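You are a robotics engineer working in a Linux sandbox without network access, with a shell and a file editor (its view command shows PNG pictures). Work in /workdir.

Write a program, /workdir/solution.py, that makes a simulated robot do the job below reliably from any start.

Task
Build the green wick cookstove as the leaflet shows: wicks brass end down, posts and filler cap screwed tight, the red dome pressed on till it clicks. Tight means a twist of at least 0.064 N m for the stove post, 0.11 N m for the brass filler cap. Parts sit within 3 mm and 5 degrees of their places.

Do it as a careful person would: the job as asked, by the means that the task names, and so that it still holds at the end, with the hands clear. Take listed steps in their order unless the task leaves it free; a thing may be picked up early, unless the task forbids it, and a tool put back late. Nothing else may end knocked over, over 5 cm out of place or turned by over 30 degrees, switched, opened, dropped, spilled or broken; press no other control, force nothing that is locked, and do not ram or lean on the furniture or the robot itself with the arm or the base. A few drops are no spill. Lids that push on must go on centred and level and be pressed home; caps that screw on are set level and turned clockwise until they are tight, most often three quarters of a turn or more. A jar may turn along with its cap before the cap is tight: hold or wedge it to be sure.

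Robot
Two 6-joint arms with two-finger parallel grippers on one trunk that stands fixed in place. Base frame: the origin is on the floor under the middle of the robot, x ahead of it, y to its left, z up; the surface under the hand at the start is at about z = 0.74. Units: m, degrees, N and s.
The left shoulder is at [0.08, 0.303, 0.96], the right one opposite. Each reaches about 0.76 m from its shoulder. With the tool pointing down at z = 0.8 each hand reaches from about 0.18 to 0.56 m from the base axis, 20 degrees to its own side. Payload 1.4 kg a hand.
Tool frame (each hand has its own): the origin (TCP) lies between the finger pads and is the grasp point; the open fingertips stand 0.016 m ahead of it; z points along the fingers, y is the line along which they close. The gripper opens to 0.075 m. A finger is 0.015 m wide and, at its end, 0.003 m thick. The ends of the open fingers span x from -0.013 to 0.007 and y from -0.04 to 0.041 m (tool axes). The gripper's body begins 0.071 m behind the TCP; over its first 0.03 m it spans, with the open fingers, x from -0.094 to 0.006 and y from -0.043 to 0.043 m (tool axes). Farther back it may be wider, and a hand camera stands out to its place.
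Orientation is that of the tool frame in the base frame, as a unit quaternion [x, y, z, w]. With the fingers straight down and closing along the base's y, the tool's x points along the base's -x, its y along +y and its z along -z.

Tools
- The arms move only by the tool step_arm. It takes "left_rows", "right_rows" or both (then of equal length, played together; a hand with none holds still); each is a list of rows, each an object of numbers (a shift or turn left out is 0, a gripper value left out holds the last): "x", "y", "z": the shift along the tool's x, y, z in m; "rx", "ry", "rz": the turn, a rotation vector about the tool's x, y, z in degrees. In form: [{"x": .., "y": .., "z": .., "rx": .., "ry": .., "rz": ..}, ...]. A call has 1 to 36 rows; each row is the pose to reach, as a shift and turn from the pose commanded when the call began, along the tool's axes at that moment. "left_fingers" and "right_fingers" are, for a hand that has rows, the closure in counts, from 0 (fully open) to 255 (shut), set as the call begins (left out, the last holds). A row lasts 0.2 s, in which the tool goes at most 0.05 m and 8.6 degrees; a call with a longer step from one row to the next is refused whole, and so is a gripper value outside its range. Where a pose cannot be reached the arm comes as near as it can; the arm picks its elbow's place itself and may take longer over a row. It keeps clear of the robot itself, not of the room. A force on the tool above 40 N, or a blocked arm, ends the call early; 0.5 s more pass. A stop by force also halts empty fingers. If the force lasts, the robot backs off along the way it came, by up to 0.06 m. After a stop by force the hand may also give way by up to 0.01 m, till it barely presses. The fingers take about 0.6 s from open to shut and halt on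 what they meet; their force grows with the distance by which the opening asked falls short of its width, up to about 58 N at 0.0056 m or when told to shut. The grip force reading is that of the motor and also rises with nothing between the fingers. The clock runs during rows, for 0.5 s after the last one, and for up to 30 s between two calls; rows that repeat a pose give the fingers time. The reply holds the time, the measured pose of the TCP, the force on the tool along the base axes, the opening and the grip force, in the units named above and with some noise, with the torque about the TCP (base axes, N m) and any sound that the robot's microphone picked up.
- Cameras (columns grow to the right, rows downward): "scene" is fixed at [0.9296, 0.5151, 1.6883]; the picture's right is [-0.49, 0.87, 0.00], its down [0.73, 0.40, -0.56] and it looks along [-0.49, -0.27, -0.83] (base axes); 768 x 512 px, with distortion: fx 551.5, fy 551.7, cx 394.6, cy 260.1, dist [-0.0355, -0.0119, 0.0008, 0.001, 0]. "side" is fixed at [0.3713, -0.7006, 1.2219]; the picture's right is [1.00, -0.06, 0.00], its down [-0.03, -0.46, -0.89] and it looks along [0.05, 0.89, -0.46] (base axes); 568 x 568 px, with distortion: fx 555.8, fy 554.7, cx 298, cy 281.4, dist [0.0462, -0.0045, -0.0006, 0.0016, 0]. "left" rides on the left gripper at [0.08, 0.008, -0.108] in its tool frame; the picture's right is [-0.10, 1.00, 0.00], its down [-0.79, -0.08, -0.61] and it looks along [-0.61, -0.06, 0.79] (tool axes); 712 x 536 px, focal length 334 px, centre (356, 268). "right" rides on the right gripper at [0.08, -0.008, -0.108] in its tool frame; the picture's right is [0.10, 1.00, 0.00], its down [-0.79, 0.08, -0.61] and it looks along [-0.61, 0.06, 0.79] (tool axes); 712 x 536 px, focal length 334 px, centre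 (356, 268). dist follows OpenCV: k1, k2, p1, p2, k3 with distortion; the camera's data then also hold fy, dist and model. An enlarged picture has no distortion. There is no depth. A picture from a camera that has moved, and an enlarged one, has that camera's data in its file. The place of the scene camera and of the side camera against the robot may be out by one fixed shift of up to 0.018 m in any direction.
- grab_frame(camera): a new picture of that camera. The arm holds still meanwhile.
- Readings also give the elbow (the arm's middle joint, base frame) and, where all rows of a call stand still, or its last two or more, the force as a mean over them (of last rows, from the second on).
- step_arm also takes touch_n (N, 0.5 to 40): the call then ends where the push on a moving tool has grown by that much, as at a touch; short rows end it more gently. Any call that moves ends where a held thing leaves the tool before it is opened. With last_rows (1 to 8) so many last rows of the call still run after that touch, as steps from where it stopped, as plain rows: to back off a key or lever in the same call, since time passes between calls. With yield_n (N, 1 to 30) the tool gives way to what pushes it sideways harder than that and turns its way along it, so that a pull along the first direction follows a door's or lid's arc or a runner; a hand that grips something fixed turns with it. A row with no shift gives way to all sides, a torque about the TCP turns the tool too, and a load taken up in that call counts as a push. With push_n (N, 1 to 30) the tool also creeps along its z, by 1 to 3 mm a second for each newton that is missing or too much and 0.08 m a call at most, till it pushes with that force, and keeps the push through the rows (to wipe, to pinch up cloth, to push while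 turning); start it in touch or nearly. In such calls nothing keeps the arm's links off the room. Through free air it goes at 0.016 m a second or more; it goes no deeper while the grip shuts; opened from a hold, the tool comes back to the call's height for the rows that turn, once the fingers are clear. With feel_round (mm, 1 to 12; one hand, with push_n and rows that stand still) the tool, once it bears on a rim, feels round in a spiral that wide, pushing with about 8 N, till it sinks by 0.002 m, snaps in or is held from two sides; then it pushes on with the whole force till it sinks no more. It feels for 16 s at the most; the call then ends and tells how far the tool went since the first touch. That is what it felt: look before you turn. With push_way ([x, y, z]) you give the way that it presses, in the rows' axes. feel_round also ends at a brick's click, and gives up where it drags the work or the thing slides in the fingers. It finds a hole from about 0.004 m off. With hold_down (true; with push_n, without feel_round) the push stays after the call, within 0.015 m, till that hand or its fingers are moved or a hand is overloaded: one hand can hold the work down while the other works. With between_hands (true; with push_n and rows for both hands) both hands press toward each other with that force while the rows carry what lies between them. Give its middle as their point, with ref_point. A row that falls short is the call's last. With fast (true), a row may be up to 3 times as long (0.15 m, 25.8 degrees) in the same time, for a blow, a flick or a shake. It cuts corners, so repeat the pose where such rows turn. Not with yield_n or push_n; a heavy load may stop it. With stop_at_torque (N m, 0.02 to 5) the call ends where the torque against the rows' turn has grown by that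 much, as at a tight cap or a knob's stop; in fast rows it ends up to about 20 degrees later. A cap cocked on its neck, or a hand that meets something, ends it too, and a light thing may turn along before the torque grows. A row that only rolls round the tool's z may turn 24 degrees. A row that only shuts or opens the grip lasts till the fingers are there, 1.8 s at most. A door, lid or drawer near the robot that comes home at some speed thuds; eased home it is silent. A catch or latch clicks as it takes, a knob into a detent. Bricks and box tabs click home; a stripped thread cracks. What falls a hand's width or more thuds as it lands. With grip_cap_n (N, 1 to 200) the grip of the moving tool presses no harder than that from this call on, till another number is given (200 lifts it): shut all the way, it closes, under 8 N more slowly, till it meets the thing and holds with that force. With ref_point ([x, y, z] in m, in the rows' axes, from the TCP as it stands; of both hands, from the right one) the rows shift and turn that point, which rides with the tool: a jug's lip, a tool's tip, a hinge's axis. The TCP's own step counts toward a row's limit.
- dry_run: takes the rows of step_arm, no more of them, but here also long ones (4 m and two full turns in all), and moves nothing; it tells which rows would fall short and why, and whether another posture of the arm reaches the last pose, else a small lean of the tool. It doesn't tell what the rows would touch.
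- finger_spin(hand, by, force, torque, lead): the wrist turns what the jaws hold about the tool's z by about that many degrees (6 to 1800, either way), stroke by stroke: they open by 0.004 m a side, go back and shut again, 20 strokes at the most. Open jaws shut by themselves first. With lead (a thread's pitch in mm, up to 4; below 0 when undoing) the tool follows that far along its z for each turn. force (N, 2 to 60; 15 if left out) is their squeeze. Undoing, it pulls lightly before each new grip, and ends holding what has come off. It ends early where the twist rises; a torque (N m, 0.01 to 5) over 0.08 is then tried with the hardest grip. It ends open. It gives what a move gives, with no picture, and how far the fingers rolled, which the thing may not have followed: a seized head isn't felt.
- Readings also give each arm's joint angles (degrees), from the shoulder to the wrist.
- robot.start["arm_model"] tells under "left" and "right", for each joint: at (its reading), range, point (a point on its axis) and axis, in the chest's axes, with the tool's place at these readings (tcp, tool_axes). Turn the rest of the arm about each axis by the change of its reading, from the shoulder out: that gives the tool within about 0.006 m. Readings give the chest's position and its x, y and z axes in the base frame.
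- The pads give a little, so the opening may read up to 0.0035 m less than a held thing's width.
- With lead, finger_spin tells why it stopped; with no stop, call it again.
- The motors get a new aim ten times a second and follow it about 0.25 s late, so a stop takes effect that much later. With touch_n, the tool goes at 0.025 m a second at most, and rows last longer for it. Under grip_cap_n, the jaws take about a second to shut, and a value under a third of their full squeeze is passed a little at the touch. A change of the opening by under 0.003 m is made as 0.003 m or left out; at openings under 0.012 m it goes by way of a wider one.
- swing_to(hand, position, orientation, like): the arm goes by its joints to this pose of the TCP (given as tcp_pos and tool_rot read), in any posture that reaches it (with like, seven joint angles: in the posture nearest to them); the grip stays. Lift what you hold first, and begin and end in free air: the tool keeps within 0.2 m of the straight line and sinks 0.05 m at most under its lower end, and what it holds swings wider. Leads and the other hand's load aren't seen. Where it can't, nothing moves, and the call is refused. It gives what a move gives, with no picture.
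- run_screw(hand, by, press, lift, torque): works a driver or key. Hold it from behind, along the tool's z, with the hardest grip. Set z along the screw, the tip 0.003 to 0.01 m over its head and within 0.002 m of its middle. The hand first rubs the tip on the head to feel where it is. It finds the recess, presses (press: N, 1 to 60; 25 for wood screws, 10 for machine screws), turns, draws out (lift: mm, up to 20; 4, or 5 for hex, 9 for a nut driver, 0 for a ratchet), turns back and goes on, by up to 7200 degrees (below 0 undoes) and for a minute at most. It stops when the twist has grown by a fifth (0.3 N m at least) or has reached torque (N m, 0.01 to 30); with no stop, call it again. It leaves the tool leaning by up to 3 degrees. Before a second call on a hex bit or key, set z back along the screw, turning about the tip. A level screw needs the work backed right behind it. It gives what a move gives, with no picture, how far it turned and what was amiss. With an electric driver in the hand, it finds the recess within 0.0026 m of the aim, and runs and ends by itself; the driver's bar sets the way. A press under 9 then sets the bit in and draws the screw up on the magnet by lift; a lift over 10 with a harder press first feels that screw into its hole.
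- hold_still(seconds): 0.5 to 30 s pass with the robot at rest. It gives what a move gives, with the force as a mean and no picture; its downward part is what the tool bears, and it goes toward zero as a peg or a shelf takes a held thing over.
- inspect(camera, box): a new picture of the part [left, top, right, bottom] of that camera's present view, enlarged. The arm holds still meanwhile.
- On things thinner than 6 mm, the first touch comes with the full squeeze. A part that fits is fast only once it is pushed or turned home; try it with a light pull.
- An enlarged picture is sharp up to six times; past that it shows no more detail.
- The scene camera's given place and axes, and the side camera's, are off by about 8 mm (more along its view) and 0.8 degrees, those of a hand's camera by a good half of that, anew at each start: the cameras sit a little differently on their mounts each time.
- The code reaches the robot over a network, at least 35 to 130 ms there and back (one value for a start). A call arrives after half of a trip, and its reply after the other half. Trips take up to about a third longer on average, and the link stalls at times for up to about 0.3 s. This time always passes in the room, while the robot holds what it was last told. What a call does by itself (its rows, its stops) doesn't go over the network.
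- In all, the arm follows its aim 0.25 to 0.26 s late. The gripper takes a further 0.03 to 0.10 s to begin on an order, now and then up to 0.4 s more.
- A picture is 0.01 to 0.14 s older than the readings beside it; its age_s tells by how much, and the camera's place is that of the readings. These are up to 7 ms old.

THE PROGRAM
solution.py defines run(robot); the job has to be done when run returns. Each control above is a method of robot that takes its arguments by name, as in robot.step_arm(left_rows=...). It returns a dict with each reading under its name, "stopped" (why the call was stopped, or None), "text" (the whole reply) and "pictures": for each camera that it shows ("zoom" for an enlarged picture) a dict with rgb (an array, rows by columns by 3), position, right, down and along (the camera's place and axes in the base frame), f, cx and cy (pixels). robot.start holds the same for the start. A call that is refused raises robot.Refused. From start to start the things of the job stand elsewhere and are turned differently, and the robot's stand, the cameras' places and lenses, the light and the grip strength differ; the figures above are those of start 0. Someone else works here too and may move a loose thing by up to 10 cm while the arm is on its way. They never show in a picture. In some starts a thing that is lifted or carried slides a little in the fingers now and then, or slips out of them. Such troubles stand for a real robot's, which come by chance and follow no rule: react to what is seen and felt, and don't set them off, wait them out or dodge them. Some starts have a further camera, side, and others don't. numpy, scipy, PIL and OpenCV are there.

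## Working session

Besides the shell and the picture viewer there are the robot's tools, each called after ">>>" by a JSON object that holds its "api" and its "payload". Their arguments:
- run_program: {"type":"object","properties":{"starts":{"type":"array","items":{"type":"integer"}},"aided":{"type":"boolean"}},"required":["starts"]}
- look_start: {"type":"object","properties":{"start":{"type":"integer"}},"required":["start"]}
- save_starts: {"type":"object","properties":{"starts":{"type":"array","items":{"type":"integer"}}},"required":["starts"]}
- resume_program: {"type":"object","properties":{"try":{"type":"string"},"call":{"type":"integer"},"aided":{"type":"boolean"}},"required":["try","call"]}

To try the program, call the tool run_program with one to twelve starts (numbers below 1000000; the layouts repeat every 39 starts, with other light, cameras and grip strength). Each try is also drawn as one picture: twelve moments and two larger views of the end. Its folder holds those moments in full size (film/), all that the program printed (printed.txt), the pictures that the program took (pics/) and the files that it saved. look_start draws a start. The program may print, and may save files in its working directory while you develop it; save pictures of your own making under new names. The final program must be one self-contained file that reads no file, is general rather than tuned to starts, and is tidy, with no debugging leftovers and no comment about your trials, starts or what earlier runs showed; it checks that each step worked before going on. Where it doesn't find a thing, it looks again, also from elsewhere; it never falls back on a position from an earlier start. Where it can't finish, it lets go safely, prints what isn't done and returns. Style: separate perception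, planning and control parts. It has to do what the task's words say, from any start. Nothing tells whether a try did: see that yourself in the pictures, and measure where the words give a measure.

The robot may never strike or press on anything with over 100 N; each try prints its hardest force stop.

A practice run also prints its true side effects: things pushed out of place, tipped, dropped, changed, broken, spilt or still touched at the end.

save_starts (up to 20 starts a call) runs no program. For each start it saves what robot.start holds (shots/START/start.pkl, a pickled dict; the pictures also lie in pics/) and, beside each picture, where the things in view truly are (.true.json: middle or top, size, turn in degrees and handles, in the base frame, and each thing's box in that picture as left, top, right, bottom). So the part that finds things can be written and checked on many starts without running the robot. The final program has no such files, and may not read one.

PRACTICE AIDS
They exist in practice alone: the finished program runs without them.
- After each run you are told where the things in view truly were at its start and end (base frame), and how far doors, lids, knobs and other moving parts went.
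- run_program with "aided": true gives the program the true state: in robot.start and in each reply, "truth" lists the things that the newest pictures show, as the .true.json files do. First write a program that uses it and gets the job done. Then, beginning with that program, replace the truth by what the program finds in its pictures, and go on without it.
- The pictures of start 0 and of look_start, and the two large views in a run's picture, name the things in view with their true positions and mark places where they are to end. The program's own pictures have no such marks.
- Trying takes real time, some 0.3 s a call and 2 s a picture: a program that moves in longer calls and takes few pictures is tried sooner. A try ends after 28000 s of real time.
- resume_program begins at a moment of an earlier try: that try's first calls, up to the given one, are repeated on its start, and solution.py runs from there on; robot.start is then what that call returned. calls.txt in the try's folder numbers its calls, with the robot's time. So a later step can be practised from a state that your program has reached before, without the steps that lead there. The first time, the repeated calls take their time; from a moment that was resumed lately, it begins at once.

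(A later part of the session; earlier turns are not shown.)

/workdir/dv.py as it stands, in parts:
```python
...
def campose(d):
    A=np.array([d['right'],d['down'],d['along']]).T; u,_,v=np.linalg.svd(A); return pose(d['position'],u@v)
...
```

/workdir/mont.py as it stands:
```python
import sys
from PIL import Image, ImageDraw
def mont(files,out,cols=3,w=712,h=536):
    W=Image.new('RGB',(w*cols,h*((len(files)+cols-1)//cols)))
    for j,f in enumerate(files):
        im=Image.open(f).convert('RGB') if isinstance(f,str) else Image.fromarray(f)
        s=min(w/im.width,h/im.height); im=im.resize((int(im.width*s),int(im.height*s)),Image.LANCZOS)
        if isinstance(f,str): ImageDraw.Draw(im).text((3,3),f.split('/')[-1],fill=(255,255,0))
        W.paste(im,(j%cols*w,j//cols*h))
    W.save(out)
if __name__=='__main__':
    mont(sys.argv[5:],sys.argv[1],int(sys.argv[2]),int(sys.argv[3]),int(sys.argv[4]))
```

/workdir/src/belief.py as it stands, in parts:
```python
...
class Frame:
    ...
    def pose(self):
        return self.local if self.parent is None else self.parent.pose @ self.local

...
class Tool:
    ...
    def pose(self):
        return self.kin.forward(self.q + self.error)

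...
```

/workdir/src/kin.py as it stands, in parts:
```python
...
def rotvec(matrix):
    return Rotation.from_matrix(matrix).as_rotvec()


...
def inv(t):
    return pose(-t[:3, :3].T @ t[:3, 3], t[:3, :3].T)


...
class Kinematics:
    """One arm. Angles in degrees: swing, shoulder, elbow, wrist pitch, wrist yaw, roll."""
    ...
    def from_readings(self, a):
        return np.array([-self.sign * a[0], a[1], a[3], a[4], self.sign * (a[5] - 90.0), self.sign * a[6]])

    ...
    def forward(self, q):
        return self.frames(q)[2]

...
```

View /workdir/v/a.png

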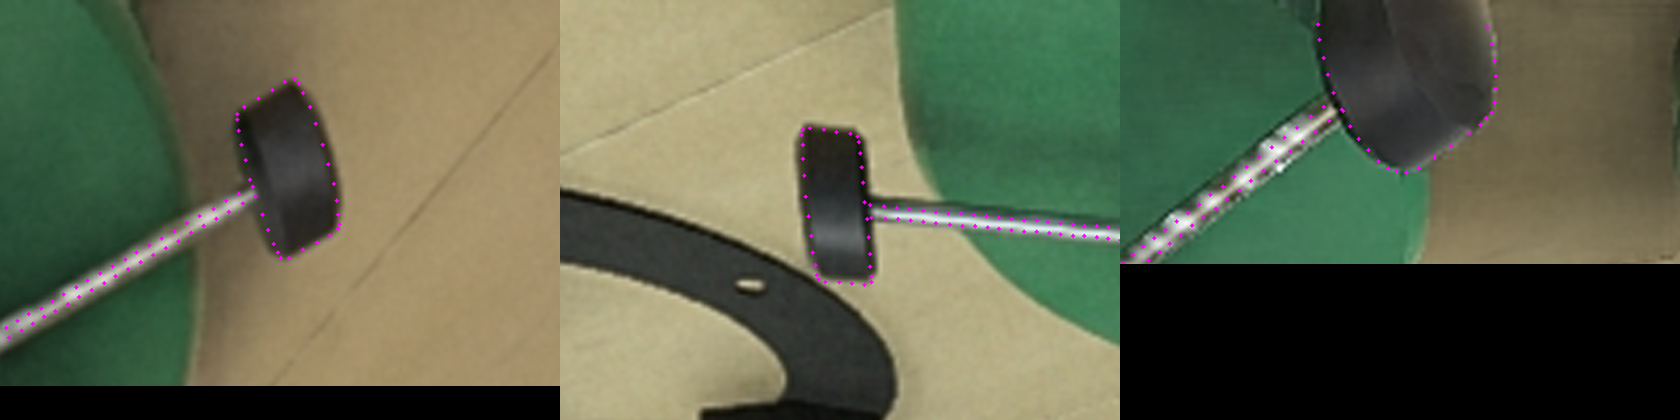

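```bash
cd /workdir; python - <<'E'
from dv import *
log=pickle.load(open('runs/005_start0/log.pkl','rb'))
for n,k,r,p in log:
    if n=='inspect': print(k,r,p); break
for n,k,r,p in log:
    if n=='grab_frame': print(k,r,p); break
U=np.r_[[1e3]*3,[57.3]*3]
for i in (0,1,2,3,14,20):
    st=pickle.load(open(f'shots/{i}/start.pkl','rb'))
    for s in ('left',):
        K=Kinematics(s); rd=pose(st[s+'_tcp_pos'],K.forward(K.from_readings(st[s+'_joint angles']))[:3,:3]); M=inv(rd)@campose(st['pictures'][s])
        print(i,s,M[:3,3]*1e3,np.degrees(rotvec(M[:3,:3])),st['pictures'][s]['f'],st['pictures'][s]['rgb'].shape)
print({k:v for k,v in st['arm_model']['left'].items()})
E
```

```text
{'camera': 'left', 'box': [223, 10, 485, 207]} {'stopped': None, 'text': '2.72 times; it has an f, cx and cy of its own', '2.72 times; it has an f, cx and cy of its own': '', 'truth': [{'name': 'green stove tank', 'centre': [0.509, 0.112, 0.792], 'size': [0.228, 0.228, 0.104], 'yaw': -79.0, 'tilt': 0, 'foot_top_z': [0.74, 0.844]}, {'name': 'stove wick', 'centre': [0.33, 0.43, 0.783], 'size': [0.008, 0.008, 0.07], 'yaw': -95.0, 'tilt': 0, 'foot_top_z': [0.748, 0.818]}, {'name': 'stove wick', 'centre': [0.327, 0.395, 0.783], 'size': [0.008, 0.008, 0.07], 'yaw': -95.0, 'tilt': 0, 'foot_top_z': [0.748, 0.818]}, {'name': 'stove wick', 'centre': [0.324, 0.359, 0.783], 'size': [0.008, 0.008, 0.07], 'yaw': -95.0, 'tilt': 0, 'foot_top_z': [0.748, 0.818]}, {'name': 'stove wick', 'centre': [0.32, 0.323, 0.783], 'size': [0.008, 0.008, 0.07], 'yaw': -95.0, 'tilt': 0, 'foot_top_z': [0.748, 0.818]}, {'name': 'stove wick', 'centre': [0.37, 0.427, 0.783], 'size': [0.008, 0.008, 0.07], 'yaw': -95.0, 'tilt': 0, 'foot_top_z': [0.748, 0.818]}, {'name': 'stove wick', 'centre': [0.367, 0.391, 0.783], 'size': [0.008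, 0.008, 0.07], 'yaw': -95.0, 'tilt': 0, 'foot_top_z': [0.748, 0.818]}, {'name': 'stove wick', 'centre': [0.364, 0.355, 0.783], 'size': [0.008, 0.008, 0.07], 'yaw': -95.0, 'tilt': 0, 'foot_top_z': [0.748, 0.818]}, {'name': 'stove wick', 'centre': [0.36, 0.319, 0.783], 'size': [0.008, 0.008, 0.07], 'yaw': -95.0, 'tilt': 0, 'foot_top_z': [0.748, 0.818]}, {'name': 'inner burner sleeve', 'centre': [0.35, 0.645, 0.772], 'size': [0.058, 0.058, 0.065], 'yaw': -65.0, 'tilt': 0, 'foot_top_z': [0.74, 0.805]}, {'name': 'outer burner sleeve', 'centre': [0.496, 0.637, 0.78], 'size': [0.093, 0.093, 0.08], 'yaw': 54.0, 'tilt': 0, 'foot_top_z': [0.74, 0.82]}, {'name': 'green heat shield', 'centre': [0.583, 0.427, 0.787], 'size': [0.12, 0.12, 0.095], 'yaw': -147.0, 'tilt': 0, 'foot_top_z': [0.74, 0.835]}, {'name': 'flame spreader', 'centre': [0.315, 0.193, 0.754], 'size': [0.062, 0.062, 0.028], 'yaw': -15.0, 'tilt': 0, 'foot_top_z': [0.74, 0.768]}, {'name': 'black pot ring', 'centre': [0.633, -0.182, 0.752], 'size': [0.21, 0.208, 0.025], 'yaw': -89.0, 'tilt': 0, 'foot_top_z': [0.74, 0.765]}, {'name': 'stove post', 'centre': [0.316, -0.103, 0.826], 'size': [0.014, 0.014, 0.156], 'yaw': -85.0, 'tilt': 0, 'foot_top_z': [0.748, 0.904]}, {'name': 'stove post', 'centre': [0.32, -0.147, 0.826], 'size': [0.014, 0.014, 0.156], 'yaw': -85.0, 'tilt': 0, 'foot_top_z': [0.748, 0.904]}]} {'zoom': {'position': array([0.2314, 0.3489, 1.0184]), 'right': array([-0.1981,  0.98  ,  0.0164]), 'down': array([0.6075, 0.1097, 0.7867]), 'along': array([ 0.7693,  0.1658, -0.6171]), 'f': 907.4, 'cx': 361.4, 'cy': 701.5, 'age_s': 0.014}}
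{'camera': 'left'} {'stopped': None, 'text': 'taken', 'taken': '', 'truth': [{'name': 'green stove tank', 'centre': [0.509, 0.112, 0.792], 'size': [0.228, 0.228, 0.104], 'yaw': -79.0, 'tilt': 0, 'foot_top_z': [0.74, 0.844]}, {'name': 'stove wick', 'centre': [0.33, 0.43, 0.783], 'size': [0.008, 0.008, 0.07], 'yaw': -95.0, 'tilt': 0, 'foot_top_z': [0.748, 0.818]}, {'name': 'stove wick', 'centre': [0.327, 0.395, 0.783], 'size': [0.008, 0.008, 0.07], 'yaw': -95.0, 'tilt': 0, 'foot_top_z': [0.748, 0.818]}, {'name': 'stove wick', 'centre': [0.324, 0.359, 0.783], 'size': [0.008, 0.008, 0.07], 'yaw': -95.0, 'tilt': 0, 'foot_top_z': [0.748, 0.818]}, {'name': 'stove wick', 'centre': [0.32, 0.323, 0.783], 'size': [0.008, 0.008, 0.07], 'yaw': -95.0, 'tilt': 0, 'foot_top_z': [0.748, 0.818]}, {'name': 'stove wick', 'centre': [0.37, 0.427, 0.783], 'size': [0.008, 0.008, 0.07], 'yaw': -95.0, 'tilt': 0, 'foot_top_z': [0.748, 0.818]}, {'name': 'stove wick', 'centre': [0.367, 0.391, 0.783], 'size': [0.008, 0.008, 0.07], 'yaw': -95.0, 'tilt': 0, 'foot_top_z': [0.748, 0.818]}, {'name': 'stove wick', 'centre': [0.364, 0.355, 0.783], 'size': [0.008, 0.008, 0.07], 'yaw': -95.0, 'tilt': 0, 'foot_top_z': [0.748, 0.818]}, {'name': 'stove wick', 'centre': [0.36, 0.319, 0.783], 'size': [0.008, 0.008, 0.07], 'yaw': -95.0, 'tilt': 0, 'foot_top_z': [0.748, 0.818]}, {'name': 'inner burner sleeve', 'centre': [0.35, 0.645, 0.772], 'size': [0.058, 0.058, 0.065], 'yaw': -65.0, 'tilt': 0, 'foot_top_z': [0.74, 0.805]}, {'name': 'outer burner sleeve', 'centre': [0.496, 0.637, 0.78], 'size': [0.093, 0.093, 0.08], 'yaw': 54.0, 'tilt': 0, 'foot_top_z': [0.74, 0.82]}, {'name': 'green heat shield', 'centre': [0.583, 0.427, 0.787], 'size': [0.12, 0.12, 0.095], 'yaw': -147.0, 'tilt': 0, 'foot_top_z': [0.74, 0.835]},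 {'name': 'flame spreader', 'centre': [0.315, 0.193, 0.754], 'size': [0.062, 0.062, 0.028], 'yaw': -15.0, 'tilt': 0, 'foot_top_z': [0.74, 0.768]}, {'name': 'black pot ring', 'centre': [0.633, -0.182, 0.752], 'size': [0.21, 0.208, 0.025], 'yaw': -89.0, 'tilt': 0, 'foot_top_z': [0.74, 0.765]}, {'name': 'stove post', 'centre': [0.316, -0.103, 0.826], 'size': [0.014, 0.014, 0.156], 'yaw': -85.0, 'tilt': 0, 'foot_top_z': [0.748, 0.904]}, {'name': 'stove post', 'centre': [0.32, -0.147, 0.826], 'size': [0.014, 0.014, 0.156], 'yaw': -85.0, 'tilt': 0, 'foot_top_z': [0.748, 0.904]}]} {'left': {'position': array([0.4007, 0.2884, 1.0964]), 'right': array([0.8764, 0.4804, 0.0329]), 'down': array([ 0.2314, -0.4801,  0.8461]), 'along': array([ 0.4223, -0.734 , -0.5319]), 'f': 333.9, 'cx': 356.0, 'cy': 268.0, 'age_s': 0.042}}
0 left [  79.9249    7.7065 -107.6343] [-28.493  -31.381   91.7962] 333.9 (536, 712, 3)
1 left [  79.6597    7.4871 -107.2519] [-28.5048 -31.4008  91.8183] 333.9 (536, 712, 3)
2 left [  79.837     7.2089 -107.4241] [-28.3956 -31.2575  91.8361] 333.9 (536, 712, 3)
3 left [  80.2768    7.7785 -107.546 ] [-28.4671 -31.2763  91.7047] 333.9 (536, 712, 3)
14 left [  79.8356    7.6728 -107.675 ] [-28.458  -31.3224  91.7821] 333.9 (536, 712, 3)
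20 left [  80.2353    7.9929 -107.8075] [-28.3846 -31.4761  91.8189] 333.9 (536, 712, 3)
{'at': [-39.79, 4.44, 0.0, 99.75, 75.52, 90.57, -39.43], 'range': [[-148.0, 173.0], [-88.0, 118.0], [0.0, 0.0], [2.0, 175.0], [-88.0, 88.0], [2.0, 178.0], [-118.0, 118.0]], 'point': [[0.06, 0.3, -0.0409], [0.0754, 0.3128, 0.0], [0.0754, 0.3128, 0.0], [0.0911, 0.3259, 0.2632], [0.2849, 0.4873, 0.2613], [0.3155, 0.5128, 0.1875], [0.2851, 0.4879, 0.152]], 'axis': [[0.0, 0.0, -1.0], [-0.6399, 0.7684, 0.0], [0.0, 0.0, 0.0], [-0.6399, 0.7684, 0.0], [-0.6399, 0.7684, 0.0], [0.7684, 0.6399, 0.005], [0.0026, -0.0109, 0.9999]], 'slides': [False, False, False, False, False, False, False], 'tcp': [0.2408, 0.4891, 0.0211], 'tool_axes': [[-1.0, -0.0063, 0.0025], [-0.0062, 0.9999, 0.0109], [-0.0026, 0.0109, -0.9999]]}
```

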